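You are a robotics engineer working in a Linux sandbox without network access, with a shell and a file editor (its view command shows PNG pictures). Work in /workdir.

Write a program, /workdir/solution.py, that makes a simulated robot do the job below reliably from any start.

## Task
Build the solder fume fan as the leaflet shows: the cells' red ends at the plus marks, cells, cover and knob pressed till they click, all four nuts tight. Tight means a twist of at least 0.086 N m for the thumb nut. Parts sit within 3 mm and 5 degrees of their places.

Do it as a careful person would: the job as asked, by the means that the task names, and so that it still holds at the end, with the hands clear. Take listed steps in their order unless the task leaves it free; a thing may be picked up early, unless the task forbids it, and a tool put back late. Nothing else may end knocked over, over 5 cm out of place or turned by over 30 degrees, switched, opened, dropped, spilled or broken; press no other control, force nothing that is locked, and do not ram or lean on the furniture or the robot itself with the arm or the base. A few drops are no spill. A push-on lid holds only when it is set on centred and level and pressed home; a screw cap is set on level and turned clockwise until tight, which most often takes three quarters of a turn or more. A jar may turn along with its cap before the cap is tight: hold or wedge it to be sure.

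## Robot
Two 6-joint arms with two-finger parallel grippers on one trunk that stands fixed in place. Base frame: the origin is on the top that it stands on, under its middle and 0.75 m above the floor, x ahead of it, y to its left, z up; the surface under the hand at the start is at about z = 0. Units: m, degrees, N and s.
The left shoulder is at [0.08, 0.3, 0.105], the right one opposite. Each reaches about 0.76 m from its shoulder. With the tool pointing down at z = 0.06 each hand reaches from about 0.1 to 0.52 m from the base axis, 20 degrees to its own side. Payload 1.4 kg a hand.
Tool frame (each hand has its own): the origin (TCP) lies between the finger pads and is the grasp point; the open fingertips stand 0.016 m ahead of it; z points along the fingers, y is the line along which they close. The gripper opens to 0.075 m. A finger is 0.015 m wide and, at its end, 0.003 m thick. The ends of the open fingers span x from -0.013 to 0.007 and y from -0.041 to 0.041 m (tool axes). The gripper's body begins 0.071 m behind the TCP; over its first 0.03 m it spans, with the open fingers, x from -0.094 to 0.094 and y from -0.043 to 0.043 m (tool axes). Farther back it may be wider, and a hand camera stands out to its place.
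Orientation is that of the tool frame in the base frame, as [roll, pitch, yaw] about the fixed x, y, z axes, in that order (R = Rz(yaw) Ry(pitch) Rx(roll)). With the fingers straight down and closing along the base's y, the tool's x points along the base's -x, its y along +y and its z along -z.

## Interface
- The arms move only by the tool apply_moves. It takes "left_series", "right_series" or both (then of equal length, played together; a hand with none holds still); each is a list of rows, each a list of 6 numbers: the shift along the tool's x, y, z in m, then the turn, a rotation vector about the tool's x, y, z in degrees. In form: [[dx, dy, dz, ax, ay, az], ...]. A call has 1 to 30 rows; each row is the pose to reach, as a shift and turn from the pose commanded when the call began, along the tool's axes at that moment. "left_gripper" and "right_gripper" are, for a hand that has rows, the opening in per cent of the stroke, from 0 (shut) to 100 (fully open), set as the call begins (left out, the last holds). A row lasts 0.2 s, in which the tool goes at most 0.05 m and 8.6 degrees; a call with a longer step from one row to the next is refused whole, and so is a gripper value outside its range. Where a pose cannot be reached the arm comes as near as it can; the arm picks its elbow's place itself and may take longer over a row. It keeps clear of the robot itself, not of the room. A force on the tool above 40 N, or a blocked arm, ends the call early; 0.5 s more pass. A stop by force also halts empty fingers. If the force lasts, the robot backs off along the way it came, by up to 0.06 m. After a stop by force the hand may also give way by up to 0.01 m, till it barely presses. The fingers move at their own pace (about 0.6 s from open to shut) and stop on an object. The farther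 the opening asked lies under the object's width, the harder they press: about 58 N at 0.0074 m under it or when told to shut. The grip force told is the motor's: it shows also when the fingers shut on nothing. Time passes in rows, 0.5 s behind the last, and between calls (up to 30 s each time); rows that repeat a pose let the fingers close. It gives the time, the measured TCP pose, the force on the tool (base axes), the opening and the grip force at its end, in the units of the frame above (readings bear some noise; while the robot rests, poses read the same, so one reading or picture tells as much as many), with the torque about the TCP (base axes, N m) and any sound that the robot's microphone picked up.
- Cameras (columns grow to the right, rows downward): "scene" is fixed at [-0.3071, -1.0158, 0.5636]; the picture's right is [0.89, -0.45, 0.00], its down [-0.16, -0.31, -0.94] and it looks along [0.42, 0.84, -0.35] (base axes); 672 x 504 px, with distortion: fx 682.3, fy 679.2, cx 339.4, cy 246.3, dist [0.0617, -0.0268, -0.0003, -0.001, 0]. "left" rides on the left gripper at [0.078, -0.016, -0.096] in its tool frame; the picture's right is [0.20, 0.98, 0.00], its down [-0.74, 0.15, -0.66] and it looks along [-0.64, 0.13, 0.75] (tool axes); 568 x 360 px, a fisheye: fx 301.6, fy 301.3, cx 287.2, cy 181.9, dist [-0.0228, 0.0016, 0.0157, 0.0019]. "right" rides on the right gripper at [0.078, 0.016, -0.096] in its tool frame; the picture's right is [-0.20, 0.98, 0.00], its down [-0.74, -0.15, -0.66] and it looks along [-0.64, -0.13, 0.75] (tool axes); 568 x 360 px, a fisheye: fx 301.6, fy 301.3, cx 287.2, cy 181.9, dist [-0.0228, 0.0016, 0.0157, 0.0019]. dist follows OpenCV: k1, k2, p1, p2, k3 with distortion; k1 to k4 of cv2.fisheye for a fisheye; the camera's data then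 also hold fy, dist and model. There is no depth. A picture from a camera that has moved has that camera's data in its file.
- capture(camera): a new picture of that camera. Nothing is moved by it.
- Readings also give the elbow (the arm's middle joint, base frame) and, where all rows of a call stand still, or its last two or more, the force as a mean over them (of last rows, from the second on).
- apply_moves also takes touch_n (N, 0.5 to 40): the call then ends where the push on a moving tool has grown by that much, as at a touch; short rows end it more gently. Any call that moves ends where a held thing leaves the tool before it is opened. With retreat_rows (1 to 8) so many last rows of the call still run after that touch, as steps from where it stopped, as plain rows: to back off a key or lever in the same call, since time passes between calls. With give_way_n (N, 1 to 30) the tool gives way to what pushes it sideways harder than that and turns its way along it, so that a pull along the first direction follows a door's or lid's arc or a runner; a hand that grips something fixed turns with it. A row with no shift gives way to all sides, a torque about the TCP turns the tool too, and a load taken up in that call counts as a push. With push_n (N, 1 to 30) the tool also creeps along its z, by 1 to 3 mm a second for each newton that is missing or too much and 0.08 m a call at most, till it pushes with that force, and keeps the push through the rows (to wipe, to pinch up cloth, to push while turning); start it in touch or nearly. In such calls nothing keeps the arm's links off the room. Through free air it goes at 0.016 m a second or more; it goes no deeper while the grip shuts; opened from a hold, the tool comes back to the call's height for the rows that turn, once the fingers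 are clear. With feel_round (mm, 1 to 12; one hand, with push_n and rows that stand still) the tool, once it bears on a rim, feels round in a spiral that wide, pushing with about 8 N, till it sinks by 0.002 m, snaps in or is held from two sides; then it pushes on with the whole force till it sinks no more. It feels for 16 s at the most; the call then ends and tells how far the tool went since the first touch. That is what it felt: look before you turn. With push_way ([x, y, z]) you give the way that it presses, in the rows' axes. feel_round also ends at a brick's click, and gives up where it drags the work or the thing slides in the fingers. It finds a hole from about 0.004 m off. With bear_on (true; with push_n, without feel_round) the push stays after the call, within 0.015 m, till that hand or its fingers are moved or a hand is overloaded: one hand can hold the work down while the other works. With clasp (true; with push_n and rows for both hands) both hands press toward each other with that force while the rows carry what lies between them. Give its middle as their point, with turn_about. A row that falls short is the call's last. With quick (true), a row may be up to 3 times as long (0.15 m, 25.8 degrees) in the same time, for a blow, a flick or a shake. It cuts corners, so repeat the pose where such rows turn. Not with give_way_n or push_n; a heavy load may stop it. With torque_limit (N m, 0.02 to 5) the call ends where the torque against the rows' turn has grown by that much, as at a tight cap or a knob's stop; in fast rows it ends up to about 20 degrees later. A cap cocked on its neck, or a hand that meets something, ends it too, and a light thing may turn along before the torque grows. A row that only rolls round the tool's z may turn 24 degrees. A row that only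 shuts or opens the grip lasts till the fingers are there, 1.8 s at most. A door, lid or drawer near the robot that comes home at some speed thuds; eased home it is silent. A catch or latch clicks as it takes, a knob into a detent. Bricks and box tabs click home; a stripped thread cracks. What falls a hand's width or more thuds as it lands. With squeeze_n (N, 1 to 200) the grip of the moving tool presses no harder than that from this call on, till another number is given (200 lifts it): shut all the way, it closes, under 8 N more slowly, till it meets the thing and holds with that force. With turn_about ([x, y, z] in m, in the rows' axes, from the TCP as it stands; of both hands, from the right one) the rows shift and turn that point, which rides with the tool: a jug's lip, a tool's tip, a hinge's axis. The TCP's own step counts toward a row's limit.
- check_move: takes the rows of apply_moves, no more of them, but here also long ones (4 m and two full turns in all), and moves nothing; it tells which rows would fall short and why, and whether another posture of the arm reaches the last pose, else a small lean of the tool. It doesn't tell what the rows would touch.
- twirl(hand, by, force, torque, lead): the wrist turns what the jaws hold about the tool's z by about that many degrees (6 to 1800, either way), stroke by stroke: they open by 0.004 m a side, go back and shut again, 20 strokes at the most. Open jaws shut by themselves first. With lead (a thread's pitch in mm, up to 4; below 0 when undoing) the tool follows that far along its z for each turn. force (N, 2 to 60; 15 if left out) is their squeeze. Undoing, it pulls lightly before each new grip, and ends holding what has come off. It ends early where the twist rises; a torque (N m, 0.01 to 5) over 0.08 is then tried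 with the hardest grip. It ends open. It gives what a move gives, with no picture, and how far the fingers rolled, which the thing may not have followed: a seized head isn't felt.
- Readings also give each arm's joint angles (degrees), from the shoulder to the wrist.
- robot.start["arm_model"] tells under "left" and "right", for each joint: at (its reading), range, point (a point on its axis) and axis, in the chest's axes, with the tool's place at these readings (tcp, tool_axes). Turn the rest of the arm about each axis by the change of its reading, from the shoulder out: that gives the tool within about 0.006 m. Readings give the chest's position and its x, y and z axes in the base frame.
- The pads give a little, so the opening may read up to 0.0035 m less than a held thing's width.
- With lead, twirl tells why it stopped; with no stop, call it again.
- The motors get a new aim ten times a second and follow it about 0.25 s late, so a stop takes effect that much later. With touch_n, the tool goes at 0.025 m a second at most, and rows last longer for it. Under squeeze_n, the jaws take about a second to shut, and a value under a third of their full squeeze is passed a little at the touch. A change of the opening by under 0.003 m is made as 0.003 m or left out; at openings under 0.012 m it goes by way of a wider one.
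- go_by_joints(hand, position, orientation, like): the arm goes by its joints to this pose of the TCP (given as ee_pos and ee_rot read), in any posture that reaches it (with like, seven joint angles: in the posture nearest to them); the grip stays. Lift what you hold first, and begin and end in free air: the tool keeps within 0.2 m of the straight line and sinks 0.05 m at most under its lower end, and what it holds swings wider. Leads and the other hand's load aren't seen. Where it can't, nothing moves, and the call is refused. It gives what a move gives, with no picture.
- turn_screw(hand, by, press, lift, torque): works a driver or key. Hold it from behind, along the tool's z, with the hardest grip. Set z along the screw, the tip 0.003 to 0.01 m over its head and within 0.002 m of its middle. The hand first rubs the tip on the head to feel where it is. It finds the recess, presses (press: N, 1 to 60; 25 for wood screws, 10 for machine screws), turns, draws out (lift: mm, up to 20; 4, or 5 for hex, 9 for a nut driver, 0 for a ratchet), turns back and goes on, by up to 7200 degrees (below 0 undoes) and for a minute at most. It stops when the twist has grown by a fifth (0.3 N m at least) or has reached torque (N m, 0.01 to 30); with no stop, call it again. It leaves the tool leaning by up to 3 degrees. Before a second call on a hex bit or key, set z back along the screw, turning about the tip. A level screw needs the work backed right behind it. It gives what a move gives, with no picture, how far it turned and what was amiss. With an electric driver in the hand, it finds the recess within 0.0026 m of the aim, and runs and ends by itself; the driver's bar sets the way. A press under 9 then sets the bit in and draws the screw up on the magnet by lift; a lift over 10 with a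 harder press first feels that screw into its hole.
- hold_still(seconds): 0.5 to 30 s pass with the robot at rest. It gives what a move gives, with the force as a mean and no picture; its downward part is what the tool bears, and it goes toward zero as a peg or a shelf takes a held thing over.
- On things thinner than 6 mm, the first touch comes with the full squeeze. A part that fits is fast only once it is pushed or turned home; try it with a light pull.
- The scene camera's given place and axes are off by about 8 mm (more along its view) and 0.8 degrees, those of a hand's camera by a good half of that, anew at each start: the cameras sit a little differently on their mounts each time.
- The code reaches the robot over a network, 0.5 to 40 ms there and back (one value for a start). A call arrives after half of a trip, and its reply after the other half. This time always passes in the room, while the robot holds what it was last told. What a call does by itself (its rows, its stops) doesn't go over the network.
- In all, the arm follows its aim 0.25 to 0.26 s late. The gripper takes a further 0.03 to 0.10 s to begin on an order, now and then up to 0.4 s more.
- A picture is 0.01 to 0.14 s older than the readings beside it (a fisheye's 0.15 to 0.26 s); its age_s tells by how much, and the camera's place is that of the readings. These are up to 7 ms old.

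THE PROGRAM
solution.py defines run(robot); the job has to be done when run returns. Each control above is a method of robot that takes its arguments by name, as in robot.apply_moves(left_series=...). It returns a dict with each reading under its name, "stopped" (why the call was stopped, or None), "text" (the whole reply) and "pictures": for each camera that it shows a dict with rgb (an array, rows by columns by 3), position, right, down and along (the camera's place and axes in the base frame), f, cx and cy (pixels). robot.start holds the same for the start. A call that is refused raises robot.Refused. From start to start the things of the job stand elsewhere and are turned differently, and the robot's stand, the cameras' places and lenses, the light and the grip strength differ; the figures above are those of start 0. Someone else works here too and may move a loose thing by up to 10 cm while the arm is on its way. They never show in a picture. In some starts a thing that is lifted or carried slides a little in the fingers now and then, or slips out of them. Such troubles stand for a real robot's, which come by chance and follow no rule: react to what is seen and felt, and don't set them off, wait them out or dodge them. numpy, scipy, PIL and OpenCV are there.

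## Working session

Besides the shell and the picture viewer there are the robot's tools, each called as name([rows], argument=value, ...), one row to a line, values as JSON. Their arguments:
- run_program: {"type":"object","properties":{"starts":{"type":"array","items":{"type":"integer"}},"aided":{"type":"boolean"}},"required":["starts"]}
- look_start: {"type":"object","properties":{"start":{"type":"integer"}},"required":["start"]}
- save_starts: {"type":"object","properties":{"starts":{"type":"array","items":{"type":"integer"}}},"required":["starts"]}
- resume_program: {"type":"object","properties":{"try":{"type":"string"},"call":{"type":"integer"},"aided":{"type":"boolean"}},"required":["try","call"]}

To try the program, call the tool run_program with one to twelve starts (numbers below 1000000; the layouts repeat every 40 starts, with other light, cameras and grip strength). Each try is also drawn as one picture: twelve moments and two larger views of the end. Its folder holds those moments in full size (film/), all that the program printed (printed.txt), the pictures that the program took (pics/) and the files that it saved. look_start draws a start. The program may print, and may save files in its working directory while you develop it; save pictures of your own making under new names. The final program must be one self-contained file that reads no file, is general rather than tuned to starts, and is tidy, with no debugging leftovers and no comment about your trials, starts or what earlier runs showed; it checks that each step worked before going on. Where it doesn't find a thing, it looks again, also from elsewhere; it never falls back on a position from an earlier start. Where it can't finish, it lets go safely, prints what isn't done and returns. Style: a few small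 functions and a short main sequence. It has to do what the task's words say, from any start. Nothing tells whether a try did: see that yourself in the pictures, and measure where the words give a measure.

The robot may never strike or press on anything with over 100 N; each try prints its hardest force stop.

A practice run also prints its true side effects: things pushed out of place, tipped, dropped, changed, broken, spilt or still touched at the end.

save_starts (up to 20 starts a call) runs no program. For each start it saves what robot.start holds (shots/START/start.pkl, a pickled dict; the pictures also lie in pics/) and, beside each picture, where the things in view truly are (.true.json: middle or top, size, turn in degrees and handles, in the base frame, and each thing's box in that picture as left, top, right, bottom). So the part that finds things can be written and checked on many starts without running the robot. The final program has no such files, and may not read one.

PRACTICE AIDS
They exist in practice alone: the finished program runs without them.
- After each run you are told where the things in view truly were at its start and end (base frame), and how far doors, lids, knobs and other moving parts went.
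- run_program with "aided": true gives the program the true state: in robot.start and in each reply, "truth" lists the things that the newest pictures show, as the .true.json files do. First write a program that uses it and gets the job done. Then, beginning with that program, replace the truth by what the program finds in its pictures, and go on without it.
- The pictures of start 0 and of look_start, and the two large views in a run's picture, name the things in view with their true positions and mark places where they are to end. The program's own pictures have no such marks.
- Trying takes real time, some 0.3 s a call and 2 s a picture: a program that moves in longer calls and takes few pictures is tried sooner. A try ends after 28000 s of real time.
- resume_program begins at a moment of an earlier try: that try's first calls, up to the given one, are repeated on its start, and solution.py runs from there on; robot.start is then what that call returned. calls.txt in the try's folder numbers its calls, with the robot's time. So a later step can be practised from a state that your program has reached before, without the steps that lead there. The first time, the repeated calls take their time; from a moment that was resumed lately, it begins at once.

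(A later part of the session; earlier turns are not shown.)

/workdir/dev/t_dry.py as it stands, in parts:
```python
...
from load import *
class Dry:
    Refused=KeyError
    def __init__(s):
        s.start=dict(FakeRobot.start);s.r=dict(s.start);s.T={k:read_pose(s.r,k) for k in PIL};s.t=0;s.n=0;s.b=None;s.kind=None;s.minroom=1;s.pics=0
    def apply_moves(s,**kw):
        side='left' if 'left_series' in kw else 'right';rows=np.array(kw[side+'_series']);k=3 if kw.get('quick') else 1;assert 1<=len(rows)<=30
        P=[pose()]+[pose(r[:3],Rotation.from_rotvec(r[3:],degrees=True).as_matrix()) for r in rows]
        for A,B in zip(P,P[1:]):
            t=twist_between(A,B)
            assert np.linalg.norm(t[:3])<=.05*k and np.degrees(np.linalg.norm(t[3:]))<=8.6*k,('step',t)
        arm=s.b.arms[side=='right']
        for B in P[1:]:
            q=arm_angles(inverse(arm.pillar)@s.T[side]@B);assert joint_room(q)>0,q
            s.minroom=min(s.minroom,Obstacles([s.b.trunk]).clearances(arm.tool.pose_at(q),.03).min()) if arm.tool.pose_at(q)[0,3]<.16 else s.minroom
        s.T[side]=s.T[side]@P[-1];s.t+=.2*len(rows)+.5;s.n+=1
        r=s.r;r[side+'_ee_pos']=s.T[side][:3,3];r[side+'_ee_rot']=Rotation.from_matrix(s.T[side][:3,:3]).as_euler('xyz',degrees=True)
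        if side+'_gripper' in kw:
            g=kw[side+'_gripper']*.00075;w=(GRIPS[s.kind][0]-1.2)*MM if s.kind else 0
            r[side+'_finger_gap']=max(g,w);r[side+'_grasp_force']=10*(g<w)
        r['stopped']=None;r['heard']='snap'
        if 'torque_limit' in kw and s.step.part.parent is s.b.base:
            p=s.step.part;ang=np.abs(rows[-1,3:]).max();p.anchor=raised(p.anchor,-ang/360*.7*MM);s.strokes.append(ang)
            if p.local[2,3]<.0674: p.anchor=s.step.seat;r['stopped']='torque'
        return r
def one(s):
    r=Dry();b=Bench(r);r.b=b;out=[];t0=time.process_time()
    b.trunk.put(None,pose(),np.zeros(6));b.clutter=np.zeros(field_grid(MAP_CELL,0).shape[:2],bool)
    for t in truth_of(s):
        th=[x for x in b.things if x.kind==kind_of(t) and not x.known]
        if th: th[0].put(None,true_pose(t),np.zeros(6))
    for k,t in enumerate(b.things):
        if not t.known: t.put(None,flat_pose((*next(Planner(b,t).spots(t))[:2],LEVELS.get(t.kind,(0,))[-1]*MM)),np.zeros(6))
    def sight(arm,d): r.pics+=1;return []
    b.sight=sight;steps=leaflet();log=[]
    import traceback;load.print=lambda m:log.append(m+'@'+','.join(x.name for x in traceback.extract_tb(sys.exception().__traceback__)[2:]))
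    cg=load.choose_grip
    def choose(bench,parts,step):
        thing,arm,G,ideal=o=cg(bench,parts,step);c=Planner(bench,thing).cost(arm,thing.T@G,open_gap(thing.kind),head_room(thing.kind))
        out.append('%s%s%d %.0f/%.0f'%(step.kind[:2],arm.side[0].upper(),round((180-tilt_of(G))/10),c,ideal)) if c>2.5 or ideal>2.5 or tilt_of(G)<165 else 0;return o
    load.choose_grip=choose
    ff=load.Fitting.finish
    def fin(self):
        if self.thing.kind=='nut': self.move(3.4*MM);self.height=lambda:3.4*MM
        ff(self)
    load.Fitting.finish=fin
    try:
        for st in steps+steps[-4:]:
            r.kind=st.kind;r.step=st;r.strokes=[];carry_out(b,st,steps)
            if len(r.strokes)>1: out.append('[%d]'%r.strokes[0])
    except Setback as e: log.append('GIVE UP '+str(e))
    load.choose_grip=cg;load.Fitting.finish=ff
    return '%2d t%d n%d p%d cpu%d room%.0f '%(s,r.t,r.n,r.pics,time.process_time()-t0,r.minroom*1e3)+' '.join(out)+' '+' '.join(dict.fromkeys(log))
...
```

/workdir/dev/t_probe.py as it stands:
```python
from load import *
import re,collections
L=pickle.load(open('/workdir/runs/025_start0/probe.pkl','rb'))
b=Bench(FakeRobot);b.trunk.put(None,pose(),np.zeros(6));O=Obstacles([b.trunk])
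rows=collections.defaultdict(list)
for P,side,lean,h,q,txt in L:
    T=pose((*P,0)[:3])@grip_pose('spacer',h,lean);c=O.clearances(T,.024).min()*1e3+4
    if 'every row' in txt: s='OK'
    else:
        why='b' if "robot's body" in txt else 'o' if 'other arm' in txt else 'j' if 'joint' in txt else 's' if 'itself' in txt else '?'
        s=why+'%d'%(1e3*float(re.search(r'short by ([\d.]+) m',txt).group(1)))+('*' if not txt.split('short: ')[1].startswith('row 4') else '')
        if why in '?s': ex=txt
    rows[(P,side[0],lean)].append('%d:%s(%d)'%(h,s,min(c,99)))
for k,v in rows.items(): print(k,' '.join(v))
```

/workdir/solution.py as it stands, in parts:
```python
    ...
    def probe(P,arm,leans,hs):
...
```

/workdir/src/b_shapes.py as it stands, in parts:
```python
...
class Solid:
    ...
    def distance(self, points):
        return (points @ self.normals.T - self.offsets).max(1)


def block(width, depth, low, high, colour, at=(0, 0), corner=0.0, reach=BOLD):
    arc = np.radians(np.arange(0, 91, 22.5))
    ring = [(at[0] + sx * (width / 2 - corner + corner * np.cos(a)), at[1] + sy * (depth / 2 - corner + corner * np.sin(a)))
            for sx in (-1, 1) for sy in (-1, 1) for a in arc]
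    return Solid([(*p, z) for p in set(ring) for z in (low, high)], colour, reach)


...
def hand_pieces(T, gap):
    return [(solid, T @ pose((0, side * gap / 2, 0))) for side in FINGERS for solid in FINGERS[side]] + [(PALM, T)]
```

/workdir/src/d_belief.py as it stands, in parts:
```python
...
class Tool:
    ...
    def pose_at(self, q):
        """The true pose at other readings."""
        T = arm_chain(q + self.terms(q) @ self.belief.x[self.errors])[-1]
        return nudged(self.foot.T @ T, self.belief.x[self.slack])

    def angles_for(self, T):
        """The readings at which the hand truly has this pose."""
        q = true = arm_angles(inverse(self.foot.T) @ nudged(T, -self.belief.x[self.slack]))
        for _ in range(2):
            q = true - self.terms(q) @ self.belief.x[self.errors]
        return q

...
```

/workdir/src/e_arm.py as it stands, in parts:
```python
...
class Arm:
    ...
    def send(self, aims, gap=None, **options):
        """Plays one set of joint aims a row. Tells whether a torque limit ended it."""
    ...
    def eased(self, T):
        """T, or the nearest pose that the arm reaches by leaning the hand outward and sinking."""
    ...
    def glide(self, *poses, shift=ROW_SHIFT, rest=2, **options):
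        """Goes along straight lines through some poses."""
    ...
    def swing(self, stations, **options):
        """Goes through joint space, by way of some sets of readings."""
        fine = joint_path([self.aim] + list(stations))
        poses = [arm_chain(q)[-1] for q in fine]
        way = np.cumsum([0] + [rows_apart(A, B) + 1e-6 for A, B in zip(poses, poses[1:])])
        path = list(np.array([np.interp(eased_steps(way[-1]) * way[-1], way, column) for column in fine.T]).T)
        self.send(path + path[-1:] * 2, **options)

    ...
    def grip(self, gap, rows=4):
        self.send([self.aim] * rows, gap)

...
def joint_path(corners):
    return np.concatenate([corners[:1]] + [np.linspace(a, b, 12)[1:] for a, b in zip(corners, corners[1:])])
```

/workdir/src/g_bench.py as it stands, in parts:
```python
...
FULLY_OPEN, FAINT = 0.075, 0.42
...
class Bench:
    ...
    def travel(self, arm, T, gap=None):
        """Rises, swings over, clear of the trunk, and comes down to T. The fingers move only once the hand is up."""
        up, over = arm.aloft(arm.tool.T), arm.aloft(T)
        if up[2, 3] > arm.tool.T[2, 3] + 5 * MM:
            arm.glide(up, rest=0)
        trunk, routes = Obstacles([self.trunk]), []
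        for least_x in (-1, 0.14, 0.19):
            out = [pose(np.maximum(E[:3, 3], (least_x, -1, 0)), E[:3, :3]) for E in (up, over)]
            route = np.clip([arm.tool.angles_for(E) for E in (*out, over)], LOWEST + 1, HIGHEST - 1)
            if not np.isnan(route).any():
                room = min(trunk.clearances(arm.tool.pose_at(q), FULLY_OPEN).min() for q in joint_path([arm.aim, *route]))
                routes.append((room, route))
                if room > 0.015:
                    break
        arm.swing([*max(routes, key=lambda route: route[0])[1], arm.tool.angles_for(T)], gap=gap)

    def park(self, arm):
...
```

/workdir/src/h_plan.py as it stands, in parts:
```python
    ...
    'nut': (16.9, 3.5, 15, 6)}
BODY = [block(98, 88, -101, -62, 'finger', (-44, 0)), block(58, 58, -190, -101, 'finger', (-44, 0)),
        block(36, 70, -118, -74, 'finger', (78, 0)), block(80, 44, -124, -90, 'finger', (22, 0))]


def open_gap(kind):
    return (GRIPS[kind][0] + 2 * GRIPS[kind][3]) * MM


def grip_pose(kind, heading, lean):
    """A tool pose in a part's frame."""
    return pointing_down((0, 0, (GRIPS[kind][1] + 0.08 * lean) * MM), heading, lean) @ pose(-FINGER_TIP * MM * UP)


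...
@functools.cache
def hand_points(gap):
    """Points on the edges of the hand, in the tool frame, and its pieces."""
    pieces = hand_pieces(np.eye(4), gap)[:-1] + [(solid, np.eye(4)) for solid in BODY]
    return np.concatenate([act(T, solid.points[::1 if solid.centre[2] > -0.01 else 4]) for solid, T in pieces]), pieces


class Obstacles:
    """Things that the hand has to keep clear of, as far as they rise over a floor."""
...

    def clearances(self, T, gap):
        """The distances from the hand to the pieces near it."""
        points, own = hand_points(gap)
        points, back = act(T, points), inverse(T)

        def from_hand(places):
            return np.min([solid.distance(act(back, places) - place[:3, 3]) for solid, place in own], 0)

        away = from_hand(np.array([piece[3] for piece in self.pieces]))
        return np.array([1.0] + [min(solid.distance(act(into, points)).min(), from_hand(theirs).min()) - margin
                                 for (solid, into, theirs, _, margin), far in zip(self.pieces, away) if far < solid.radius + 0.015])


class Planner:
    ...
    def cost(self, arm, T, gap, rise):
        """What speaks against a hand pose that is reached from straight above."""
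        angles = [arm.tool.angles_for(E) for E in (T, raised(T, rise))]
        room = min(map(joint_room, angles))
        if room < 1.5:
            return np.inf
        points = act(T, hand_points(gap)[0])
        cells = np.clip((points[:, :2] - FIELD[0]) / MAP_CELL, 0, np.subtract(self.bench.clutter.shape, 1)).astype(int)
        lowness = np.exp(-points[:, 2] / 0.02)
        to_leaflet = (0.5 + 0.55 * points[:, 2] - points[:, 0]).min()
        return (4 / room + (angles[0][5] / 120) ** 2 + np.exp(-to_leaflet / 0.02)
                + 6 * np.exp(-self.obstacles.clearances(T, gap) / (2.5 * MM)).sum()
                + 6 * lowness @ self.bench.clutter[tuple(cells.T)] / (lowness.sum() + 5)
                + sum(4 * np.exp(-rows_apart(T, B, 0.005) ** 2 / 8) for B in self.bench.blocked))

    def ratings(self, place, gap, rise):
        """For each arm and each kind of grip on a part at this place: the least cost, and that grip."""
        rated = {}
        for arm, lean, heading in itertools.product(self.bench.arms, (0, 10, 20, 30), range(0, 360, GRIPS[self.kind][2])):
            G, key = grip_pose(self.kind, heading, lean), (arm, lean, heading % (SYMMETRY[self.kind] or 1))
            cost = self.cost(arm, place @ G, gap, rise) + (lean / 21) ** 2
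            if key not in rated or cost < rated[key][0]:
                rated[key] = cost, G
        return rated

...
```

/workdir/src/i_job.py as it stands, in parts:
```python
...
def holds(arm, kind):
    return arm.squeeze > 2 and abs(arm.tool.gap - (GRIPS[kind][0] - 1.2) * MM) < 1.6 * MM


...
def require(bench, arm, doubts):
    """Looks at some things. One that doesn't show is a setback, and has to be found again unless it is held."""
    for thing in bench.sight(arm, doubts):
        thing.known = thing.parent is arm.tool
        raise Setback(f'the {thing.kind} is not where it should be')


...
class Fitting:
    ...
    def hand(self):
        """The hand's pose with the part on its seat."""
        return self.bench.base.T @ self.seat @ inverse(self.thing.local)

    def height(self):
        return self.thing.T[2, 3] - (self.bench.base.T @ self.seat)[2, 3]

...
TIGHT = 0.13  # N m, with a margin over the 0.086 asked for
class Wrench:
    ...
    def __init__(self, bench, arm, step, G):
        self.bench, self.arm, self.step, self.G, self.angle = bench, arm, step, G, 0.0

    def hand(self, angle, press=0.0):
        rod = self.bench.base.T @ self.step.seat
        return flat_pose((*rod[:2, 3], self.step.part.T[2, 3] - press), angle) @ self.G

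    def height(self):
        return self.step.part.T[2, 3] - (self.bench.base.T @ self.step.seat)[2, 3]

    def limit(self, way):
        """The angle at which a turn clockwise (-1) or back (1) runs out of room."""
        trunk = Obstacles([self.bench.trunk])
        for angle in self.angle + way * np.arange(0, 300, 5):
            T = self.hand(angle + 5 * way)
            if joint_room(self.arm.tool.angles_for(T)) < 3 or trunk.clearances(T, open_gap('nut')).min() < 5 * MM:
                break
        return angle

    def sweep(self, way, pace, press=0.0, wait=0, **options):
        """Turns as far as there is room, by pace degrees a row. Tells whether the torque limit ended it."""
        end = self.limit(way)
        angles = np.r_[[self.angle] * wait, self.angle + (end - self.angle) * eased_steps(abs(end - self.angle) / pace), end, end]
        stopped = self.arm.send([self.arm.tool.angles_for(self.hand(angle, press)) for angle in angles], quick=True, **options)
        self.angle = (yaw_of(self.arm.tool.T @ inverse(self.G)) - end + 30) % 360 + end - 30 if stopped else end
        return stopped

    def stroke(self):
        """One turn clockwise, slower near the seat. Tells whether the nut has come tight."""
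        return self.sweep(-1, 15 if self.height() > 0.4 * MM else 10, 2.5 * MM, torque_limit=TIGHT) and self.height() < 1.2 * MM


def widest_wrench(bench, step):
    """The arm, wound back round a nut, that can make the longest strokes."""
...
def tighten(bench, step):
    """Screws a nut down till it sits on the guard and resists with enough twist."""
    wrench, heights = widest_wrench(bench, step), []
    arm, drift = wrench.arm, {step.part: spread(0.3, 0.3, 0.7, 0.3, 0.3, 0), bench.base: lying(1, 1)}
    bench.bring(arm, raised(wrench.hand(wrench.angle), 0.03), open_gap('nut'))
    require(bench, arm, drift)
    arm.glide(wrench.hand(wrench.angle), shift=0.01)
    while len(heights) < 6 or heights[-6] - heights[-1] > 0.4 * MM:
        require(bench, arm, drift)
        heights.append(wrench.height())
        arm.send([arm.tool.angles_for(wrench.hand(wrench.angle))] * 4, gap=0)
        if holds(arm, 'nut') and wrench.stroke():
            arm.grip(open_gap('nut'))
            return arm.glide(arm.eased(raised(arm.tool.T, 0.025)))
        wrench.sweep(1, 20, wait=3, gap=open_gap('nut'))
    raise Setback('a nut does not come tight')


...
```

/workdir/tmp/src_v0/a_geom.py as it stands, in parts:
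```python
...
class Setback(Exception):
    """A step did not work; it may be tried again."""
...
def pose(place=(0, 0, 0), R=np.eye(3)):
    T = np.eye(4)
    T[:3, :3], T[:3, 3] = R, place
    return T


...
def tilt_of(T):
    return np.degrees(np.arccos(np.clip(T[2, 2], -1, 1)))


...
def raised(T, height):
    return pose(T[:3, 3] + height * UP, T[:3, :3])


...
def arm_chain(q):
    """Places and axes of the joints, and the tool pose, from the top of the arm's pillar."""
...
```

```bash
cd /workdir/dev && python t_probe.py | cut -c1-420; cat ../solution.py | head -40; (time python t_stock.py) 2>&1 | tail -20
```

```text
((0.127, -0.289), 'r', -20) 0:b41(-25) 15:b52(-24) 30:b54(-28) 45:b54(-28) 60:b45(-15) 75:b29(-5) 90:b25(-1) 105:b38(-4) 120:b57(-13) 135:b76(-21) 150:b6*(-31) 165:b19*(-31) 210:b15*(-30) 225:b6*(-31) 240:b81(-24) 255:b57(-15) 270:b44(-7) 285:b34(0) 300:b16(-4) 315:OK(-12) 330:OK(-24) 345:b20(-28)
((0.127, -0.289), 'r', -10) 0:b55(-20) 15:b72(-21) 30:b73(-21) 45:b68(-27) 60:b45(-15) 75:b29(-4) 90:b34(-2) 105:b42(-9) 120:b53(-13) 135:b77(-21) 150:b4*(-31) 165:b8*(-31) 225:b4*(-30) 240:b81(-23) 255:b59(-15) 270:b47(-10) 285:b43(-4) 300:b31(-1) 315:b21(-12) 330:b7(-24) 345:b30(-25)
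((0.127, -0.289), 'r', 0) 0:b72(-27) 15:b95(-27) 30:b93(-30) 45:b78(-26) 60:b36(-8) 75:b40(-3) 90:b38(-9) 105:b46(-9) 120:b54(-13) 135:b73(-21) 150:b84(-31) 225:b83(-32) 240:b78(-24) 255:b59(-15) 270:b45(-10) 285:b48(-9) 300:b43(-5) 315:b36(-4) 330:b27(-21) 345:b39(-31)
((0.127, -0.289), 'r', 10) 0:b92(-23) 15:b17*(-25) 30:b12*(-29) 45:b81(-14) 60:b48(-12) 75:b48(-14) 90:b42(-10) 105:b49(-9) 120:b54(-13) 255:b54(-14) 270:b44(-10) 285:b49(-9) 300:b51(-13) 315:b48(-14) 330:b43(-11) 345:b58(-26)
((0.134, -0.321), 'r', -20) 0:b45(-18) 15:b45(-24) 30:b41(-12) 45:b27(-1) 60:b9(6) 75:b20(6) 90:b28(-2) 105:b56(-10) 120:b95(-23) 135:b10*(-29) 150:b14*(-28) 195:b10*(-31) 210:b80(-21) 225:b62(-9) 240:b46(-2) 255:b34(7) 270:b10(5) 285:OK(-2) 300:OK(-14) 315:OK(-23) 330:b24(-16) 345:b40(-15)
((0.134, -0.321), 'r', -10) 0:b66(-27) 15:b61(-27) 30:b47(-13) 45:b15(0) 60:b21(6) 75:b26(0) 90:b33(-3) 105:b56(-10) 120:b91(-23) 135:b3*(-31) 195:b93(-29) 210:b80(-21) 225:b50(-10) 240:b45(-2) 255:b40(1) 270:b25(7) 285:b12(-2) 300:OK(-14) 315:b11(-27) 330:b39(-25) 345:b61(-29)
((0.134, -0.321), 'r', 0) 0:b85(-20) 15:b76(-27) 30:b41(-11) 45:b29(5) 60:b29(0) 75:b31(0) 90:b37(-3) 105:b57(-11) 120:b75(-23) 210:b69(-21) 225:b50(-10) 240:b43(-2) 255:b43(0) 270:b34(0) 285:b28(3) 300:b18(-13) 315:b15(-30) 330:b57(-20) 345:b84(-17)
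((0.134, -0.321), 'r', 10) 0:b7*(-30) 15:b88(-22) 30:b49(-3) 45:b38(-6) 60:b34(-2) 75:b34(0) 90:b37(-3) 105:b49(-11) 225:b47(-9) 240:b42(-2) 255:b43(0) 270:b40(-3) 285:b40(-6) 300:b34(-5) 315:b36(-24) 330:b76(-30) 345:b7*(-30)
((0.117, -0.23), 'r', -20) 0:OK(1) 15:OK(-9) 30:OK(-7) 45:b20(-2) 60:b33(-2) 75:b32(-9) 90:b29(-7) 105:b24(4) 120:b29(16) 135:b37(17) 150:b54(11) 165:b68(5) 180:b72(-7) 195:j20*(-23) 255:b5*(-31) 270:b85(-19) 285:b48(-4) 300:b30(7) 315:b17(10) 330:OK(16) 345:OK(14)
((0.117, -0.23), 'r', -10) 0:OK(1) 15:OK(-15) 30:b12(-26) 45:b41(-21) 60:b55(-21) 75:b52(-28) 90:b40(-11) 105:b24(4) 120:b27(16) 135:b36(13) 150:b48(10) 165:b56(5) 180:b58(-7) 195:j21*(-23) 210:b64(-30) 255:b82(-30) 270:b76(-19) 285:b47(-4) 300:b30(7) 315:b22(11) 330:b16(11) 345:OK(14)
((0.117, -0.23), 'r', 0) 0:b7(2) 15:OK(-14) 30:b28(-27) 45:b63(-25) 60:b76(-24) 75:b71(-30) 90:b44(-11) 105:b24(5) 120:b27(11) 135:b33(10) 150:b42(11) 165:b45(5) 180:b54(-6) 270:b61(-19) 285:b45(-4) 300:b28(7) 315:b23(10) 330:b23(11) 345:b18(10)
((0.117, -0.23), 'r', 10) 0:b22(6) 15:b15(-14) 30:b47(-30) 45:b86(-27) 60:b96(-27) 75:b87(-30) 90:b46(-10) 105:b24(6) 120:b26(8) 135:b30(10) 150:b34(11) 165:b35(5) 300:b27(7) 315:b26(12) 330:b26(11) 345:b28(6)
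((0.145, -0.269), 'r', -20) 0:b6(-6) 15:b25(-1) 30:b32(-2) 45:b31(-9) 60:b31(-6) 75:b20(5) 90:OK(16) 105:b11(14) 120:b33(10) 135:b59(4) 150:b63(-7) 165:b99(-24) 180:b11*(-29) 225:b3*(-31) 240:b84(-18) 255:b50(-3) 270:b26(7) 285:b18(12) 300:OK(16) 315:OK(13) 330:OK(1) 345:OK(-9)
((0.145, -0.269), 'r', -10) 0:b19(-25) 15:b45(-20) 30:b55(-21) 45:b54(-27) 60:b42(-9) 75:b11(5) 90:OK(15) 105:b11(13) 120:b25(10) 135:b31(4) 150:b65(-7) 165:b83(-24) 180:b88(-29) 225:b83(-31) 240:b77(-18) 255:b48(-3) 270:b26(7) 285:b23(12) 300:b16(13) 315:OK(13) 330:OK(1) 345:OK(-16)
((0.145, -0.269), 'r', 0) 0:b32(-27) 15:b63(-25) 30:b78(-24) 45:b71(-29) 60:b45(-9) 75:b9(6) 90:b12(12) 105:b17(12) 120:b22(11) 135:b33(4) 150:b60(-7) 240:b61(-18) 255:b47(-3) 270:b25(7) 285:b25(12) 300:b23(11) 315:b18(13) 330:b7(1) 345:b6(-15)
((0.145, -0.269), 'r', 10) 0:b51(-29) 15:b84(-27) 30:b96(-28) 45:b87(-29) 60:b50(-9) 75:b22(6) 90:b19(7) 105:b22(12) 120:b23(11) 135:b31(4) 270:b23(7) 285:b23(12) 300:b26(11) 315:b27(5) 330:b22(5) 345:b16(-15)
((0.16, -0.3), 'r', -20) 0:b20(6) 15:b25(4) 30:b24(-1) 45:b21(5) 60:b3(18) 75:OK(27) 90:OK(22) 105:b10(15) 120:b40(9) 135:b68(-6) 150:b93(-26) 165:b4*(-28) 195:b89(-29) 210:b88(-26) 225:b57(-6) 240:b38(9) 255:b19(17) 270:OK(19) 285:OK(24) 300:OK(18) 315:OK(4) 330:OK(0) 345:b3(4)
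((0.16, -0.3), 'r', -10) 0:b42(-11) 15:b45(-14) 30:b42(-15) 45:b27(2) 60:OK(18) 75:OK(21) 90:OK(19) 105:b11(16) 120:b32(9) 135:b66(-6) 150:b77(-26) 210:b71(-26) 225:b55(-6) 240:b33(9) 255:b19(17) 270:b9(18) 285:OK(19) 300:OK(18) 315:OK(2) 330:OK(-15) 345:b19(-15)
((0.16, -0.3), 'r', 0) 0:b61(-28) 15:b64(-28) 30:b57(-17) 45:b22(2) 60:OK(18) 75:b3(15) 90:b3(18) 105:b14(18) 120:b32(9) 135:b52(-6) 225:b50(-6) 240:b32(9) 255:b19(15) 270:b12(18) 285:b11(18) 300:OK(16) 315:OK(2) 330:b3(-17) 345:b36(-31)
((0.16, -0.3), 'r', 10) 0:b83(-22) 15:b83(-23) 30:b70(-17) 45:b33(3) 60:b11(11) 75:b9(15) 90:b6(19) 105:b16(19) 120:b28(9) 240:b27(9) 255:b17(17) 270:b12(20) 285:b17(17) 300:b15(11) 315:b9(3) 330:b16(-17) 345:b54(-23)
((0.072, -0.003), 'r', 0) 0:b37(-15) 15:b35(-13) 30:b11(-13) 45:b5(-6) 60:b8(0) 75:b9(-3) 90:b6(-4) 105:b14(-7) 120:b22(-15) 135:b39(-24) 150:b57(-24) 165:b57(-24) 180:b56(-23) 195:j54*(-24) 210:j51*(-24) 330:OK(-13) 345:OK(-13)
((0.072, -0.003), 'r', 15) 0:b73(-23) 15:b70(-21) 30:b9(-12) 45:b12(-9) 60:b14(-11) 75:b11(-6) 90:b6(-3) 105:b11(-5) 120:b14(-10) 135:b26(-18) 150:b29(-22) 165:b29(-19) 180:b23(-16) 195:j54*(-18) 345:OK(-22)
((0.072, -0.003), 'r', 30) 0:b11*(-13) 15:b101(-20) 30:b20(-22) 45:b22(-24) 60:b18(-14) 75:b10(-5) 90:b4(0) 105:b8(0) 120:b10(-2) 135:b5(-6) 150:OK(-3) 165:OK(0) 180:OK(4) 345:b60(-19)
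((0.127, -0.289), 'l', 30) 260:o40*(-12) 275:o35*(-9) 290:o29*(-10) 305:o31*(-15)
((0.127, -0.289), 'l', 40) 230:o12*(-9) 245:o23(-12) 260:o27(-11) 275:o32(-9) 290:o30(-10) 305:b41(-15) 320:o60(-25)
((0.134, -0.321), 'l', 40) 245:o37*(-1) 260:o37*(0) 275:o33*(-5) 290:o41*(-14) 305:b65*(-27)
import sys; sys.path.insert(0,'/workdir/dev')
from load import *
def run(robot):
    b=Bench(robot);out=[]
    for arm in b.arms: b.travel(arm,pointing_down((.27,.3*arm.sign,.12),0),gap=.024)
    def probe(P,arm,leans,hs):
        for lean in leans:
          for h in hs:
            T=pose((*P,0))@grip_pose('spacer',h,lean);q=arm_angles(inverse(arm.pillar)@T)
            if joint_room(q)<1.5: continue
            d=np.array([*P,0])-((.06,-.3,0) if P[1]<-.15 else 0);d/=np.linalg.norm(d)
            A=pose(T[:3,3]+.09*d+.04*UP,T[:3,:3]);qa=np.clip(arm_angles(inverse(arm.pillar)@A),LOWEST+2,HIGHEST-2)
            if np.isnan(qa).any(): qa=q
            Ts=[arm_chain(arm.aim+(qa-arm.aim)*s)[-1] for s in (.33,.66,1)]+[arm_chain(q)[-1]]
            S=inverse(arm_chain(arm.aim)[-1]);rows=[]
            for E in Ts:
                t=twist_between(np.eye(4),S@E);rows.append([*map(float,t[:3]),*map(float,np.degrees(t[3:]))])
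            try: r=robot.check_move(**{arm.side+'_series':rows});txt=r['text']
            except robot.Refused as e: txt='REFUSED '+str(e)
            out.append((P,arm.side,lean,h,q,txt))
    L,R=b.arms
    for P in [(.127,-.289),(.134,-.321),(.117,-.23),(.145,-.269),(.16,-.3)]: probe(P,R,(-20,-10,0,10),range(0,360,15))
    for P in [(.072,-.003)]: probe(P,R,(0,15,30),range(0,360,15))
    b.travel(R,pointing_down((.12,-.55,.16),-80))
    for P in [(.127,-.289),(.134,-.321)]: probe(P,L,(20,30,40),range(200,340,15))
    pickle.dump(out,open('probe.pkl','wb'))
007_start0 33s shift [ 3.23 -3.74] rot 0.1 err med 0.7 max 1.3(nut) yaw 0.5(cover) z 0.2(base) fing 0.93 ['?trunk[ 0. -0.]']
010_start1 35s shift [1.35 0.46] rot -0.6 err med 0.7 max 1.3(spacer) yaw 0.4(frame) z 0.2(base) fing 0.93 ['?trunk[ 0. -0.]']
010_start10 36s shift [-10.62   1.63] rot -0.5 err med 0.6 max 1.6(cell) yaw 0.5(frame) z 0.3(base) fing 0.88 ['?trunk[-0.01 -0.  ]']
010_start2 35s shift [-9.04 -4.79] rot -0.1 err med 0.7 max 1.5(cell) yaw 0.4(base) z 0.3(cell) fing 0.93 ['?trunk[-0.01 -0.01]']
010_start5 33s shift [0.48 3.59] rot -0.6 err med 0.7 max 1.4(spacer) yaw 0.5(base) z 0.5(cell) fing 0.92 ['?trunk[-0.  0.]']
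010_start6 33s shift [-3.37 -1.15] rot -0.3 err med 0.9 max 1.4(spacer) yaw 0.6(fan) z 0.3(base) fing 0.94 ['?trunk[-0. -0.]']
010_start7 34s shift [20.48 -0.36] rot 0.2 err med 0.7 max 1.2(filter) yaw 0.4(base) z 0.2(base) fing 0.89 ['?trunk[0.02 0.  ]']
010_start8 34s shift [10.4  -0.56] rot 0.1 err med 0.5 max 1.1(cell) yaw 0.4(base) z 0.2(base) fing 0.92 ['?trunk[ 0.01 -0.  ]']
010_start9 34s shift [-4.85  0.93] rot -0.1 err med 0.5 max 1.2(filter) yaw 0.3(cover) z 0.2(base) fing 0.94 ['?trunk[-0.01 -0.  ]']

real	2m50.251s
user	4m58.204s
sys	0m6.501s
```

```bash
cd /workdir/dev && cat > t_pfit.py <<'EOF'
from load import *
import re,collections
L=pickle.load(open('/workdir/runs/025_start0/probe.pkl','rb'))
D=[]
def pts(gap):
    f=np.concatenate([act(T,s.points) for s,T in hand_pieces(np.eye(4),gap)[:-1]])
    return f,[np.concatenate([s.points]) for s in BODY]
F,Bd=pts(.024)
for P,side,lean,h,q,txt in L:
    if side=='left' or P[1]>-.15: continue
    ok='every row' in txt
    if not ok and "robot's body" not in txt: continue
    T=pose((*P,0)[:3])@grip_pose('spacer',h,lean)
    D.append((ok,P,lean,h,T))
def rad(X,T,lo,hi):
    X=act(T,X);m=(X[:,2]>lo)&(X[:,2]<hi)
    return np.hypot(X[m,0]-.06,X[m,1]+.3).min()*1e3 if m.any() else 999
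rows=[]
for ok,P,lean,h,T in D:
    r=[rad(F,T,-1,.04),rad(F,T,.04,.08),rad(F,T,.08,.2)]+[rad(b,T,-1,.3) for b in Bd]
    rows.append((min(r[:4]),ok,P,lean,h,r))
rows.sort(key=lambda r:-r[0])
for m,ok,P,lean,h,r in rows[:110]: print('OK' if ok else '--',P,lean,h,np.round(r).astype(int))
print('last ok',[ (round(r[0]),r[2:5]) for r in rows[110:] if r[1]])
EOF
python t_pfit.py
```

```text
-- (0.16, -0.3) -20 0 [ 95 109 122 122 154  41  78]
-- (0.16, -0.3) -10 0 [ 95 101 107 109 135  21  57]
-- (0.16, -0.3) 0 0 [ 94  93  93  95 115   4  38]
-- (0.16, -0.3) -20 15 [ 92 105 118 119 151  37  75]
-- (0.16, -0.3) -20 345 [ 92 105 118 119 151  37  75]
-- (0.16, -0.3) -10 15 [ 91  97 103 105 132  18  54]
-- (0.16, -0.3) -10 345 [ 91  97 103 105 132  18  54]
-- (0.16, -0.3) 0 15 [ 90  89  89  92 112   1  35]
-- (0.16, -0.3) 0 345 [ 90  89  89  92 112   1  35]
-- (0.16, -0.3) -20 30 [ 89  98 108 109 142  31  71]
OK (0.16, -0.3) -20 330 [ 89  98 108 109 142  31  71]
-- (0.16, -0.3) -10 30 [ 88  91  93  96 124  17  52]
OK (0.16, -0.3) -10 330 [ 88  91  93  96 124  17  52]
-- (0.16, -0.3) -20 45 [ 86  91  97  97 132  38  69]
OK (0.16, -0.3) -20 315 [ 86  91  97  97 132  38  69]
-- (0.145, -0.269) -20 15 [ 85  99 112 112 144  31  68]
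-- (0.117, -0.23) -20 45 [ 84  98 111 112 144  30  68]
-- (0.145, -0.269) -10 15 [ 84  91  96  99 125  11  47]
-- (0.117, -0.23) -10 45 [ 84  90  96  98 125  11  47]
-- (0.145, -0.269) -20 30 [ 83  98 110 111 143  30  67]
-- (0.117, -0.23) -20 60 [ 83  98 110 111 143  30  67]
-- (0.145, -0.269) -10 30 [ 83  90  95  98 124  10  46]
-- (0.117, -0.23) -10 60 [ 83  90  95  98 124  10  46]
-- (0.145, -0.269) 0 15 [ 84  82  82  85 105   6  28]
-- (0.117, -0.23) 0 45 [ 83  82  82  85 105   6  28]
-- (0.16, -0.3) -20 60 [ 84  82  85  84 119  52  71]
OK (0.16, -0.3) -20 300 [ 84  82  85  84 119  52  71]
-- (0.16, -0.3) -10 45 [ 85  81  83  84 114  36  56]
OK (0.16, -0.3) -10 315 [ 85  81  83  84 114  36  56]
-- (0.117, -0.23) 0 60 [ 83  81  81  84 104   7  27]
-- (0.145, -0.269) -20 0 [ 81  93 107 107 139  26  64]
-- (0.145, -0.269) 0 30 [ 83  81  81  84 104   7  27]
OK (0.117, -0.23) -20 30 [ 81  93 106 106 139  25  63]
-- (0.145, -0.269) -10 0 [ 81  86  91  94 120   6  44]
-- (0.117, -0.23) -10 30 [ 80  86  90  93 120   6  43]
-- (0.145, -0.269) -20 45 [ 80  91 103 104 137  23  63]
-- (0.117, -0.23) -20 75 [ 80  91 104 104 137  23  63]
-- (0.145, -0.269) -10 45 [ 80  84  88  91 118   5  43]
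-- (0.117, -0.23) -10 75 [ 80  84  88  91 118   4  43]
-- (0.16, -0.3) 0 30 [ 85  79  79  82 104  15  37]
-- (0.16, -0.3) 0 330 [ 85  79  79  82 104  15  37]
OK (0.145, -0.269) -20 345 [ 78  86  96  97 130  23  60]
OK (0.117, -0.23) -20 15 [ 78  86  95  96 130  23  60]
OK (0.145, -0.269) -10 345 [ 77  79  81  83 112  17  44]
-- (0.145, -0.269) -20 60 [ 77  84  92  93 127  25  60]
-- (0.117, -0.23) -20 90 [ 77  84  93  93 128  25  60]
OK (0.117, -0.23) -10 15 [ 77  78  80  82 111  18  44]
-- (0.145, -0.269) 0 0 [ 79  77  77  80 100   4  25]
-- (0.117, -0.23) 0 30 [79 76 76 79 99  3 25]
-- (0.117, -0.23) -10 90 [ 77  76  78  80 109  22  45]
-- (0.145, -0.269) -10 60 [ 77  76  78  79 109  23  45]
OK (0.145, -0.269) -20 330 [ 76  80  85  84 120  34  60]
OK (0.117, -0.23) -20 0 [ 75  79  84  84 119  35  60]
-- (0.145, -0.269) -20 75 [ 75  77  81  80 116  39  60]
-- (0.117, -0.23) -20 105 [ 75  77  81  81 116  38  60]
-- (0.16, -0.3) 10 0 [88 80 78 75 79 10 15]
-- (0.117, -0.23) 0 75 [78 74 74 77 98  2 25]
-- (0.145, -0.269) 0 45 [77 74 74 77 97  3 26]
OK (0.16, -0.3) -10 60 [ 80  73  73  73 103  52  65]
OK (0.16, -0.3) -10 300 [ 80  73  73  73 103  52  65]
-- (0.134, -0.321) -20 345 [ 72  86  99  99 131  17  55]
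-- (0.134, -0.321) -10 345 [ 72  78  84  86 112   2  34]
OK (0.16, -0.3) -20 75 [ 80  72  74  71 105  62  75]
OK (0.16, -0.3) -20 285 [ 80  72  74  71 105  62  75]
-- (0.16, -0.3) 10 15 [84 76 73 71 76  9 12]
-- (0.16, -0.3) 10 345 [84 76 73 71 76  9 12]
-- (0.134, -0.321) 0 345 [71 70 70 72 92 17 15]
-- (0.16, -0.3) 0 45 [80 70 70 71 95 36 49]
OK (0.16, -0.3) 0 315 [80 70 70 71 95 36 49]
OK (0.145, -0.269) -20 315 [ 74  70  73  72 107  47  62]
OK (0.145, -0.269) -10 330 [ 74  70  71  72 102  34  50]
-- (0.134, -0.321) -20 330 [ 69  83  96  97 129  15  53]
OK (0.117, -0.23) -20 345 [ 73  69  72  71 106  47  62]
OK (0.117, -0.23) -10 0 [ 74  69  70  71 101  35  50]
-- (0.134, -0.321) -20 0 [ 69  82  95  96 128  15  52]
-- (0.134, -0.321) -10 330 [ 69  75  81  83 110   3  32]
-- (0.134, -0.321) -10 0 [ 68  75  80  83 109   3  31]
-- (0.145, -0.269) 0 345 [74 67 67 70 92 17 32]
-- (0.117, -0.23) -10 105 [72 67 68 68 99 38 52]
-- (0.117, -0.23) -20 120 [ 72  67  70  68 103  49  63]
-- (0.134, -0.321) 0 330 [68 67 67 70 90 15 13]
-- (0.145, -0.269) -10 75 [72 66 68 68 98 39 53]
OK (0.117, -0.23) 0 15 [73 67 66 69 91 18 33]
OK (0.145, -0.269) -20 90 [ 72  66  69  67 102  50  64]
-- (0.134, -0.321) 0 0 [68 66 66 69 89 14 12]
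OK (0.134, -0.321) -20 315 [ 66  76  88  89 122   9  48]
-- (0.134, -0.321) -20 15 [ 65  76  87  88 121   8  48]
-- (0.134, -0.321) -10 315 [ 65  69  73  76 103   2  29]
-- (0.145, -0.269) 10 15 [78 69 67 65 69  8  5]
-- (0.134, -0.321) -10 15 [ 65  69  72  75 102   4  29]
-- (0.117, -0.23) 10 45 [77 68 67 65 69  8  4]
-- (0.117, -0.23) 0 90 [72 65 64 66 89 22 36]
-- (0.145, -0.269) 0 60 [72 64 64 66 89 23 37]
-- (0.117, -0.23) 10 60 [77 68 66 64 68  7  4]
-- (0.145, -0.269) 10 30 [77 68 66 64 68  7  4]
OK (0.134, -0.321) -20 300 [ 63  69  78  78 112  19  46]
OK (0.16, -0.3) -10 75 [77 66 66 63 91 62 75]
OK (0.16, -0.3) -10 285 [77 66 66 63 91 62 75]
-- (0.134, -0.321) -20 30 [ 63  69  76  77 111  20  46]
-- (0.127, -0.289) -20 15 [ 62  76  89  90 122   8  46]
OK (0.16, -0.3) 0 60 [77 64 63 62 87 53 65]
OK (0.16, -0.3) 0 300 [77 64 63 62 87 53 65]
-- (0.16, -0.3) 10 30 [78 66 64 62 69 15 28]
-- (0.16, -0.3) 10 330 [78 66 64 62 69 15 28]
-- (0.127, -0.289) -10 15 [ 62  68  74  76 103   4  25]
OK (0.134, -0.321) -20 285 [ 61  62  66  66 101  31  48]
-- (0.127, -0.289) -20 0 [ 61  76  88  89 121   8  45]
OK (0.134, -0.321) -10 300 [62 61 63 65 94 19 34]
-- (0.127, -0.289) -10 0 [ 61  68  73  76 102   4  24]
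-- (0.134, -0.321) -20 45 [ 61  61  65  64 100  32  48]
last ok [(60, ((0.145, -0.269), -10, 315)), (60, ((0.16, -0.3), -20, 90)), (60, ((0.16, -0.3), -20, 270)), (60, ((0.117, -0.23), -10, 345)), (59, ((0.145, -0.269), -20, 300)), (58, ((0.117, -0.23), -20, 330)), (57, ((0.145, -0.269), -10, 90)), (57, ((0.16, -0.3), -10, 90)), (55, ((0.127, -0.289), -20, 330)), (53, ((0.127, -0.289), -20, 315))]
```

```bash
cd /workdir/dev && cat >> t_pfit.py <<'EOF'
from scipy.optimize import differential_evolution as de
Ts=np.array([d[4] for d in D]);ok=np.array([d[0] for d in D])
fr=np.array([[rad(F,T,-1,.04),rad(F,T,.04,.08),rad(F,T,.08,.2),rad(Bd[0],T,-1,.3),rad(Bd[1],T,-1,.3)] for T in Ts])
def clear(p):
    c=Ts[:,:3,:3]@(p[:3]*MM)+Ts[:,:3,3];c=c*1e3-(60,-300,0)
    a=np.hypot(np.hypot(c[:,0]-p[7],c[:,1]),np.maximum(c[:,2]-p[3],0))-p[4]
    return np.minimum(a,np.minimum(fr[:,:2].min(1)-p[5],fr[:,2:].min(1)-p[6]))
def loss(p): return np.logaddexp(0,-clear(p)*np.where(ok,1,-1)/1.5).sum()
for seed in range(3):
    r=de(loss,[(0,120),(-60,60),(-160,-40),(40,200),(10,110),(40,70),(40,70),(-20,20)],seed=seed,maxiter=400,tol=1e-4)
    print(r.fun,r.x,((clear(r.x)>0)!=ok).sum(),ok.sum(),len(ok))
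print([(d[0],d[1],d[2],d[3],round(c)) for d,c in zip(D,clear(r.x)) if (c>0)!=d[0]])
EOF
python t_pfit.py | tail -4
```

```text
17.88504058383058 [ 112.95   25.14 -111.83   83.1    97.2    46.12   58.43    3.75] 9 41 393
17.885046141760018 [ 113.     25.15 -111.95   83.16   97.25   40.     58.43    3.75] 9 41 393
17.885040584624168 [ 112.95   25.14 -111.82   83.09   97.19   45.14   58.43    3.76] 9 41 393
[(False, (0.127, -0.289), -10, 330, 0), (True, (0.134, -0.321), -20, 315, 0), (False, (0.117, -0.23), -20, 120, 1), (True, (0.117, -0.23), -20, 330, 0), (True, (0.145, -0.269), -10, 90, -1), (False, (0.145, -0.269), 0, 345, 2), (True, (0.16, -0.3), -10, 60, -2), (True, (0.16, -0.3), -10, 90, -2), (True, (0.16, -0.3), -10, 330, 0)]
```

```bash
cd /workdir && python - <<'EOF'
import re
def sub(path,a,b,n=1):
    s=open(path).read(); assert s.count(a)>=1,(path,a); assert n==0 or s.count(a)==n,(path,a,s.count(a)); open(path,'w').write(s.replace(a,b))
P='src/h_plan.py'
sub(P,'''BODY = [block(98, 88, -101, -62, 'finger', (-44, 0)), block(58, 58, -190, -101, 'finger', (-44, 0)),
        block(36, 70, -118, -74, 'finger', (78, 0)), block(80, 44, -124, -90, 'finger', (22, 0))]
''','''LEANS = (0, 10, 20, 30, -10, -20)
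BODY = [block(98, 88, -101, -62, 'finger', (-44, 0)), block(58, 58, -190, -101, 'finger', (-44, 0)),
        block(80, 44, -124, -90, 'finger', (22, 0))]
CAMERA_BOX = block(46, 46, -130, -84, 'finger', (88, 0), 10)
''')
sub(P,"0.08 * lean)","0.08 * abs(lean))")
sub(P,'''def hand_points(gap):
    """Points on the edges of the hand, in the tool frame, and its pieces."""
    pieces = hand_pieces(np.eye(4), gap)[:-1] + [(solid, np.eye(4)) for solid in BODY]
    return np.concatenate([act(T, solid.points[::1 if solid.centre[2] > -0.01 else 4]) for solid, T in pieces]), pieces
''','''def hand_points(arm, gap):
    """Points on the edges of a hand, in the tool frame, and its pieces."""
    pieces = hand_pieces(np.eye(4), gap)[:-1] + [(solid, np.eye(4)) for solid in BODY] + [(CAMERA_BOX, pose((0, -0.018 * arm.sign, 0)))]
    return np.concatenate([act(T, solid.points[::1 if solid.centre[2] > -0.01 else 4]) for solid, T in pieces]), pieces


def pillar_room(arm, T, gap):
    """How far a hand stays, by its readings, outside the envelope that the controller keeps round the pillars."""
    read, points = arm.pillar @ arm_chain(arm.tool.angles_for(T))[-1], hand_points(arm, gap)[0]
    x, y, z = act(read, np.r_[points[points[:, 0] < 0.01], [(0.113, -0.025 * arm.sign, -0.112)]]).T
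    away = np.hypot(x - 0.06, abs(y) - 0.3)
    return np.nan_to_num(min(away[z > 0.04].min() - 0.058, np.hypot(away[-1], max(z[-1] - 0.083, 0)) - 0.099))
''')
sub(P,'''    def clearances(self, T, gap):
        """The distances from the hand to the pieces near it."""
        points, own = hand_points(gap)
''','''    def clearances(self, arm, T, gap):
        """The distances from a hand to the pillars and to the pieces near it."""
        points, own = hand_points(arm, gap)
''')
sub(P,'''        return np.array([1.0] + [min(solid.distance(act(into, points)).min(), from_hand(theirs).min()) - margin
                                 for (solid, into, theirs, _, margin), far in zip(self.pieces, away) if far < solid.radius + 0.015])
''','''        return np.array([min(solid.distance(act(into, points)).min(), from_hand(theirs).min()) - margin
                         for (solid, into, theirs, _, margin), far in zip(self.pieces, away) if far < solid.radius + 0.015]
                        + [pillar_room(arm, T, gap) + 2 * MM])
''')
sub(P,"hand_points(gap)[0])","hand_points(arm, gap)[0])")
sub(P,"self.obstacles.clearances(T, gap)","self.obstacles.clearances(arm, T, gap)")
sub(P,"(0, 10, 20, 30), range","LEANS, range")
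P='src/g_bench.py'
sub(P,'''        trunk, routes = Obstacles([self.trunk]), []
''','''        trunk, width, routes = Obstacles([self.trunk]), round(max(arm.tool.gap, gap or 0), 2), []
''')
sub(P,'''                room = min(trunk.clearances(arm.tool.pose_at(q), FULLY_OPEN).min() for q in joint_path([arm.aim, *route]))
                routes.append((room, route))
                if room > 0.015:
                    break
        arm.swing([*max(routes, key=lambda route: route[0])[1], arm.tool.angles_for(T)], gap=gap)
''','''                room = np.array([trunk.clearances(arm, arm.tool.pose_at(q), width).min() for q in joint_path([arm.aim, *route])])
                routes.append((np.exp(-room / (3 * MM)).max() + 0.01 * least_x, route))
                if room.min() > 0.012:
                    break
        arm.swing([*min(routes, key=lambda route: route[0])[1], arm.tool.angles_for(T)], gap=gap)
''')
P='src/i_job.py'
sub(P,"trunk.clearances(T, open_gap('nut'))","trunk.clearances(self.arm, T, open_gap('nut'))")
sub(P,'''    wrench, heights = widest_wrench(bench, step), []
''','''    wrench, progress = widest_wrench(bench, step), []
''')
sub(P,'''    while len(heights) < 6 or heights[-6] - heights[-1] > 0.4 * MM:
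        require(bench, arm, drift)
        heights.append(wrench.height())
        arm.send([arm.tool.angles_for(wrench.hand(wrench.angle))] * 4, gap=0)
        if holds(arm, 'nut') and wrench.stroke():
            arm.grip(open_gap('nut'))
            return arm.glide(arm.eased(raised(arm.tool.T, 0.025)))
        wrench.sweep(1, 20, wait=3, gap=open_gap('nut'))
    raise Setback('a nut does not come tight')
''','''    while all(wrench.turned - turned < 1100 or height - wrench.height() > 0.5 * MM for turned, height in progress):
        progress.append((wrench.turned, wrench.height()))
        arm.send([arm.tool.angles_for(wrench.hand(wrench.angle))] * 4, gap=0)
        if not holds(arm, 'nut'):
            break
        if wrench.stroke():
            arm.grip(open_gap('nut'))
            return arm.glide(arm.eased(raised(arm.tool.T, 0.025)))
        wrench.sweep(1, 20, wait=3, gap=open_gap('nut'))
        require(bench, arm, drift)
    arm.grip(open_gap('nut'))
    raise Setback('a nut does not come tight')
''')
sub(P,'''    arm.glide(wrench.hand(wrench.angle), shift=0.01)
''','''    arm.glide(wrench.hand(wrench.angle), shift=0.01)
    require(bench, arm, drift)
''')
sub(P,"self.G, self.angle = bench, arm, step, G, 0.0","self.G, self.angle, self.turned = bench, arm, step, G, 0.0, 0.0")
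sub(P,'''        return self.sweep(-1, 15 if self.height() > 0.4 * MM else 10, 2.5 * MM, torque_limit=TIGHT) and self.height() < 1.2 * MM
''','''        start = self.angle
        stopped = self.sweep(-1, 15 if self.height() > 0.4 * MM else 10, 2.5 * MM, torque_limit=TIGHT)
        self.turned += max(start - self.angle, 60)
        return stopped and self.height() < 1.2 * MM
''')
P='dev/t_dry.py'
sub(P,"s.minroom=min(s.minroom,Obstacles([s.b.trunk]).clearances(arm.tool.pose_at(q),.03).min())","s.minroom=min(s.minroom,Obstacles([s.b.trunk]).clearances(arm,arm.tool.pose_at(q),round(max(arm.tool.gap,kw.get(side+'_gripper',0)*.00075) if B is P[1] else kw.get(side+'_gripper',arm.tool.gap/.00075)*.00075,3)).min())")
sub(P,"round((180-tilt_of(G))/10)","round((180-tilt_of(G))/10*-np.sign(G[2,0]))")
sub(P,"arm.tool.pose_at(q)[0,3]<.16","arm.tool.pose_at(q)[0,3]<.22")
EOF
cd dev && time python t_dry.py 1 12 15 23 31 35 37 39 5 38 24 18
```

```text
 1 t942 n390 p156 cpu25 room9 spR0 0/5 faL2 1/2 [234] [239] [239] [234] 
12 t952 n392 p156 cpu28 room9 spL0 0/5 fiR2 1/1 [239] [234] [239] [234] 
15 t959 n390 p156 cpu24 room-21 spR0 0/5 spR-2 4/1 faL2 0/1 [244] [239] [244] [244] 
23 t947 n390 p156 cpu29 room-26 spL0 0/5 faL1 3/2 [239] [239] [239] nuL-2 1/0 [240] 
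31 t967 n397 p156 cpu27 room4 spR0 0/5 [239] [239] [234] [239] 
35 t920 n387 p156 cpu33 room-24 spR0 0/5 [239] [244] [239] [234] 
37 t967 n402 p161 cpu30 room0 spR0 1/5 frL2 1/1 [239] [239] [234] [234] Setback: the cell needs another grip.@mount,__init__
39 t930 n387 p156 cpu32 room-14 knL0 0/3 spR0 0/5 [239] [239] [244] [239] 
 5 t979 n395 p156 cpu29 room4 spR0 3/5 spL-1 3/1 frL2 1/1 [239] [234] [234] [239] 
38 t944 n391 p156 cpu38 room6 knL-1 1/3 spR0 0/5 [239] [239] [239] [239] 
24 t1051 n476 p185 cpu37 room3 spR0 0/5 [209] [104] [204] [244] 
18 t992 n442 p175 cpu36 room5 spL0 0/3 spL0 1/6 [99] [194] [219] [109] 
real	3m21.698s
user	6m13.917s
sys	0m0.193s
```

```bash
cd /workdir/dev && python - <<'EOF'
s=open('t_dry.py').read()
a=s.index("            s.minroom=min(");b=s.index("\n",a)
s=s[:a]+'''            T=arm.tool.pose_at(q)
            if T[0,3]<.24:
                c=Obstacles([s.b.trunk]).clearances(arm,T,round(min(kw.get(side+'_gripper',arm.tool.gap/.00075)*.00075,.075),3));s.minroom=min(s.minroom,c.min())
                if c.min()<0 and VERB: print(s.kind,side,[f.name for f in traceback.extract_stack()[-7:-2]],T[:3,3]*1e3,q,c*1e3)'''+s[b:]
s=s.replace("class Dry:","import traceback;VERB=os.environ.get('V')\nclass Dry:").replace("    import traceback;load.print","    load.print")
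open('t_dry.py','w').write(s)
EOF
V=1 python t_dry.py 15 23 35 39 | cut -c1-250
```

```text
15 t959 n390 p156 cpu26 room-21 spR0 0/5 spR-2 4/1 faL2 0/1 [244] [239] [244] [244] 
23 t947 n390 p156 cpu30 room-26 spL0 0/5 faL1 3/2 [239] [239] [239] nuL-2 1/0 [240] 
35 t920 n387 p156 cpu33 room-24 spR0 0/5 [239] [244] [239] [234] 
39 t930 n387 p156 cpu32 room-14 knL0 0/3 spR0 0/5 [239] [239] [244] [239] 
nut left ['pick', 'approach', 'bring', 'travel', 'swing'] [224.61 297.25 130.83] [  4.22 -16.87 117.08  76.94 -11.29 -23.49] [-0.24]
nut left ['pick', 'approach', 'bring', 'travel', 'swing'] [219.48 301.5  130.16] [  7.45 -17.98 118.13  76.89 -11.8  -19.28] [-11.91]
nut left ['pick', 'approach', 'bring', 'travel', 'swing'] [214.67 305.16 129.49] [ 10.69 -19.09 119.18  76.84 -12.3  -15.08] [-21.17]
nut left ['pick', 'approach', 'bring', 'travel', 'swing'] [210.23 308.31 128.81] [ 13.93 -20.2  120.22  76.79 -12.81 -10.87] [-26.14]
nut left ['pick', 'approach', 'bring', 'travel', 'swing'] [206.2  311.04 128.13] [ 17.18 -21.32 121.27  76.74 -13.31  -6.65] [-25.12]
nut left ['pick', 'approach', 'bring', 'travel', 'swing'] [202.6  313.45 127.44] [ 20.42 -22.43 122.32  76.69 -13.82  -2.44] [-19.]
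nut left ['pick', 'approach', 'bring', 'travel', 'swing'] [199.45 315.61 126.74] [ 23.67 -23.54 123.37  76.64 -14.33   1.78] [ 26.39 -10.08]
nut left ['mount', 'enter', 'bring', 'travel', 'glide'] [136.18 326.13 123.  ] [ 58.35 -36.02 131.5   86.06 -17.11   4.34] [14.36 -1.05]
nut left ['pick', 'approach', 'bring', 'travel', 'swing'] [ 27.81  97.22 135.32] [-104.79   -7.14  108.03   78.15   -0.74  -32.99] [-10.75  59.26]
nut left ['pick', 'approach', 'bring', 'travel', 'swing'] [ -6.17 103.63 135.17] [-112.84   -6.08  107.02   77.99   -0.72  -24.92] [-12.45  46.82]
nut left ['mount', 'enter', 'bring', 'travel', 'swing'] [ -0.83 102.36 135.2 ] [-111.5    -6.28  107.21   78.02   -0.72  -26.37] [-13.77  48.65]
nut left ['mount', 'enter', 'bring', 'travel', 'swing'] [ 32.19  96.83 135.34] [-103.68   -7.31  108.19   78.17   -0.74  -34.18] [-6.94 61.42]
nut left ['pick', 'approach', 'bring', 'travel', 'swing'] [204.75 227.18 138.81] [-29.99 -14.25 113.77  80.39  -0.36 -14.16] [-5.66]
nut left ['pick', 'approach', 'bring', 'travel', 'swing'] [201.75 231.07 138.52] [-27.9  -14.99 114.38  80.54  -0.33  -8.85] [-11.58]
nut left ['pick', 'approach', 'bring', 'travel', 'swing'] [198.99 234.42 138.19] [-25.8  -15.72 115.    80.68  -0.31  -3.55] [-11.43]
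nut left ['pick', 'approach', 'bring', 'travel', 'swing'] [196.53 237.31 137.81] [-23.7  -16.46 115.61  80.83  -0.29   1.75] [-5.54]
```

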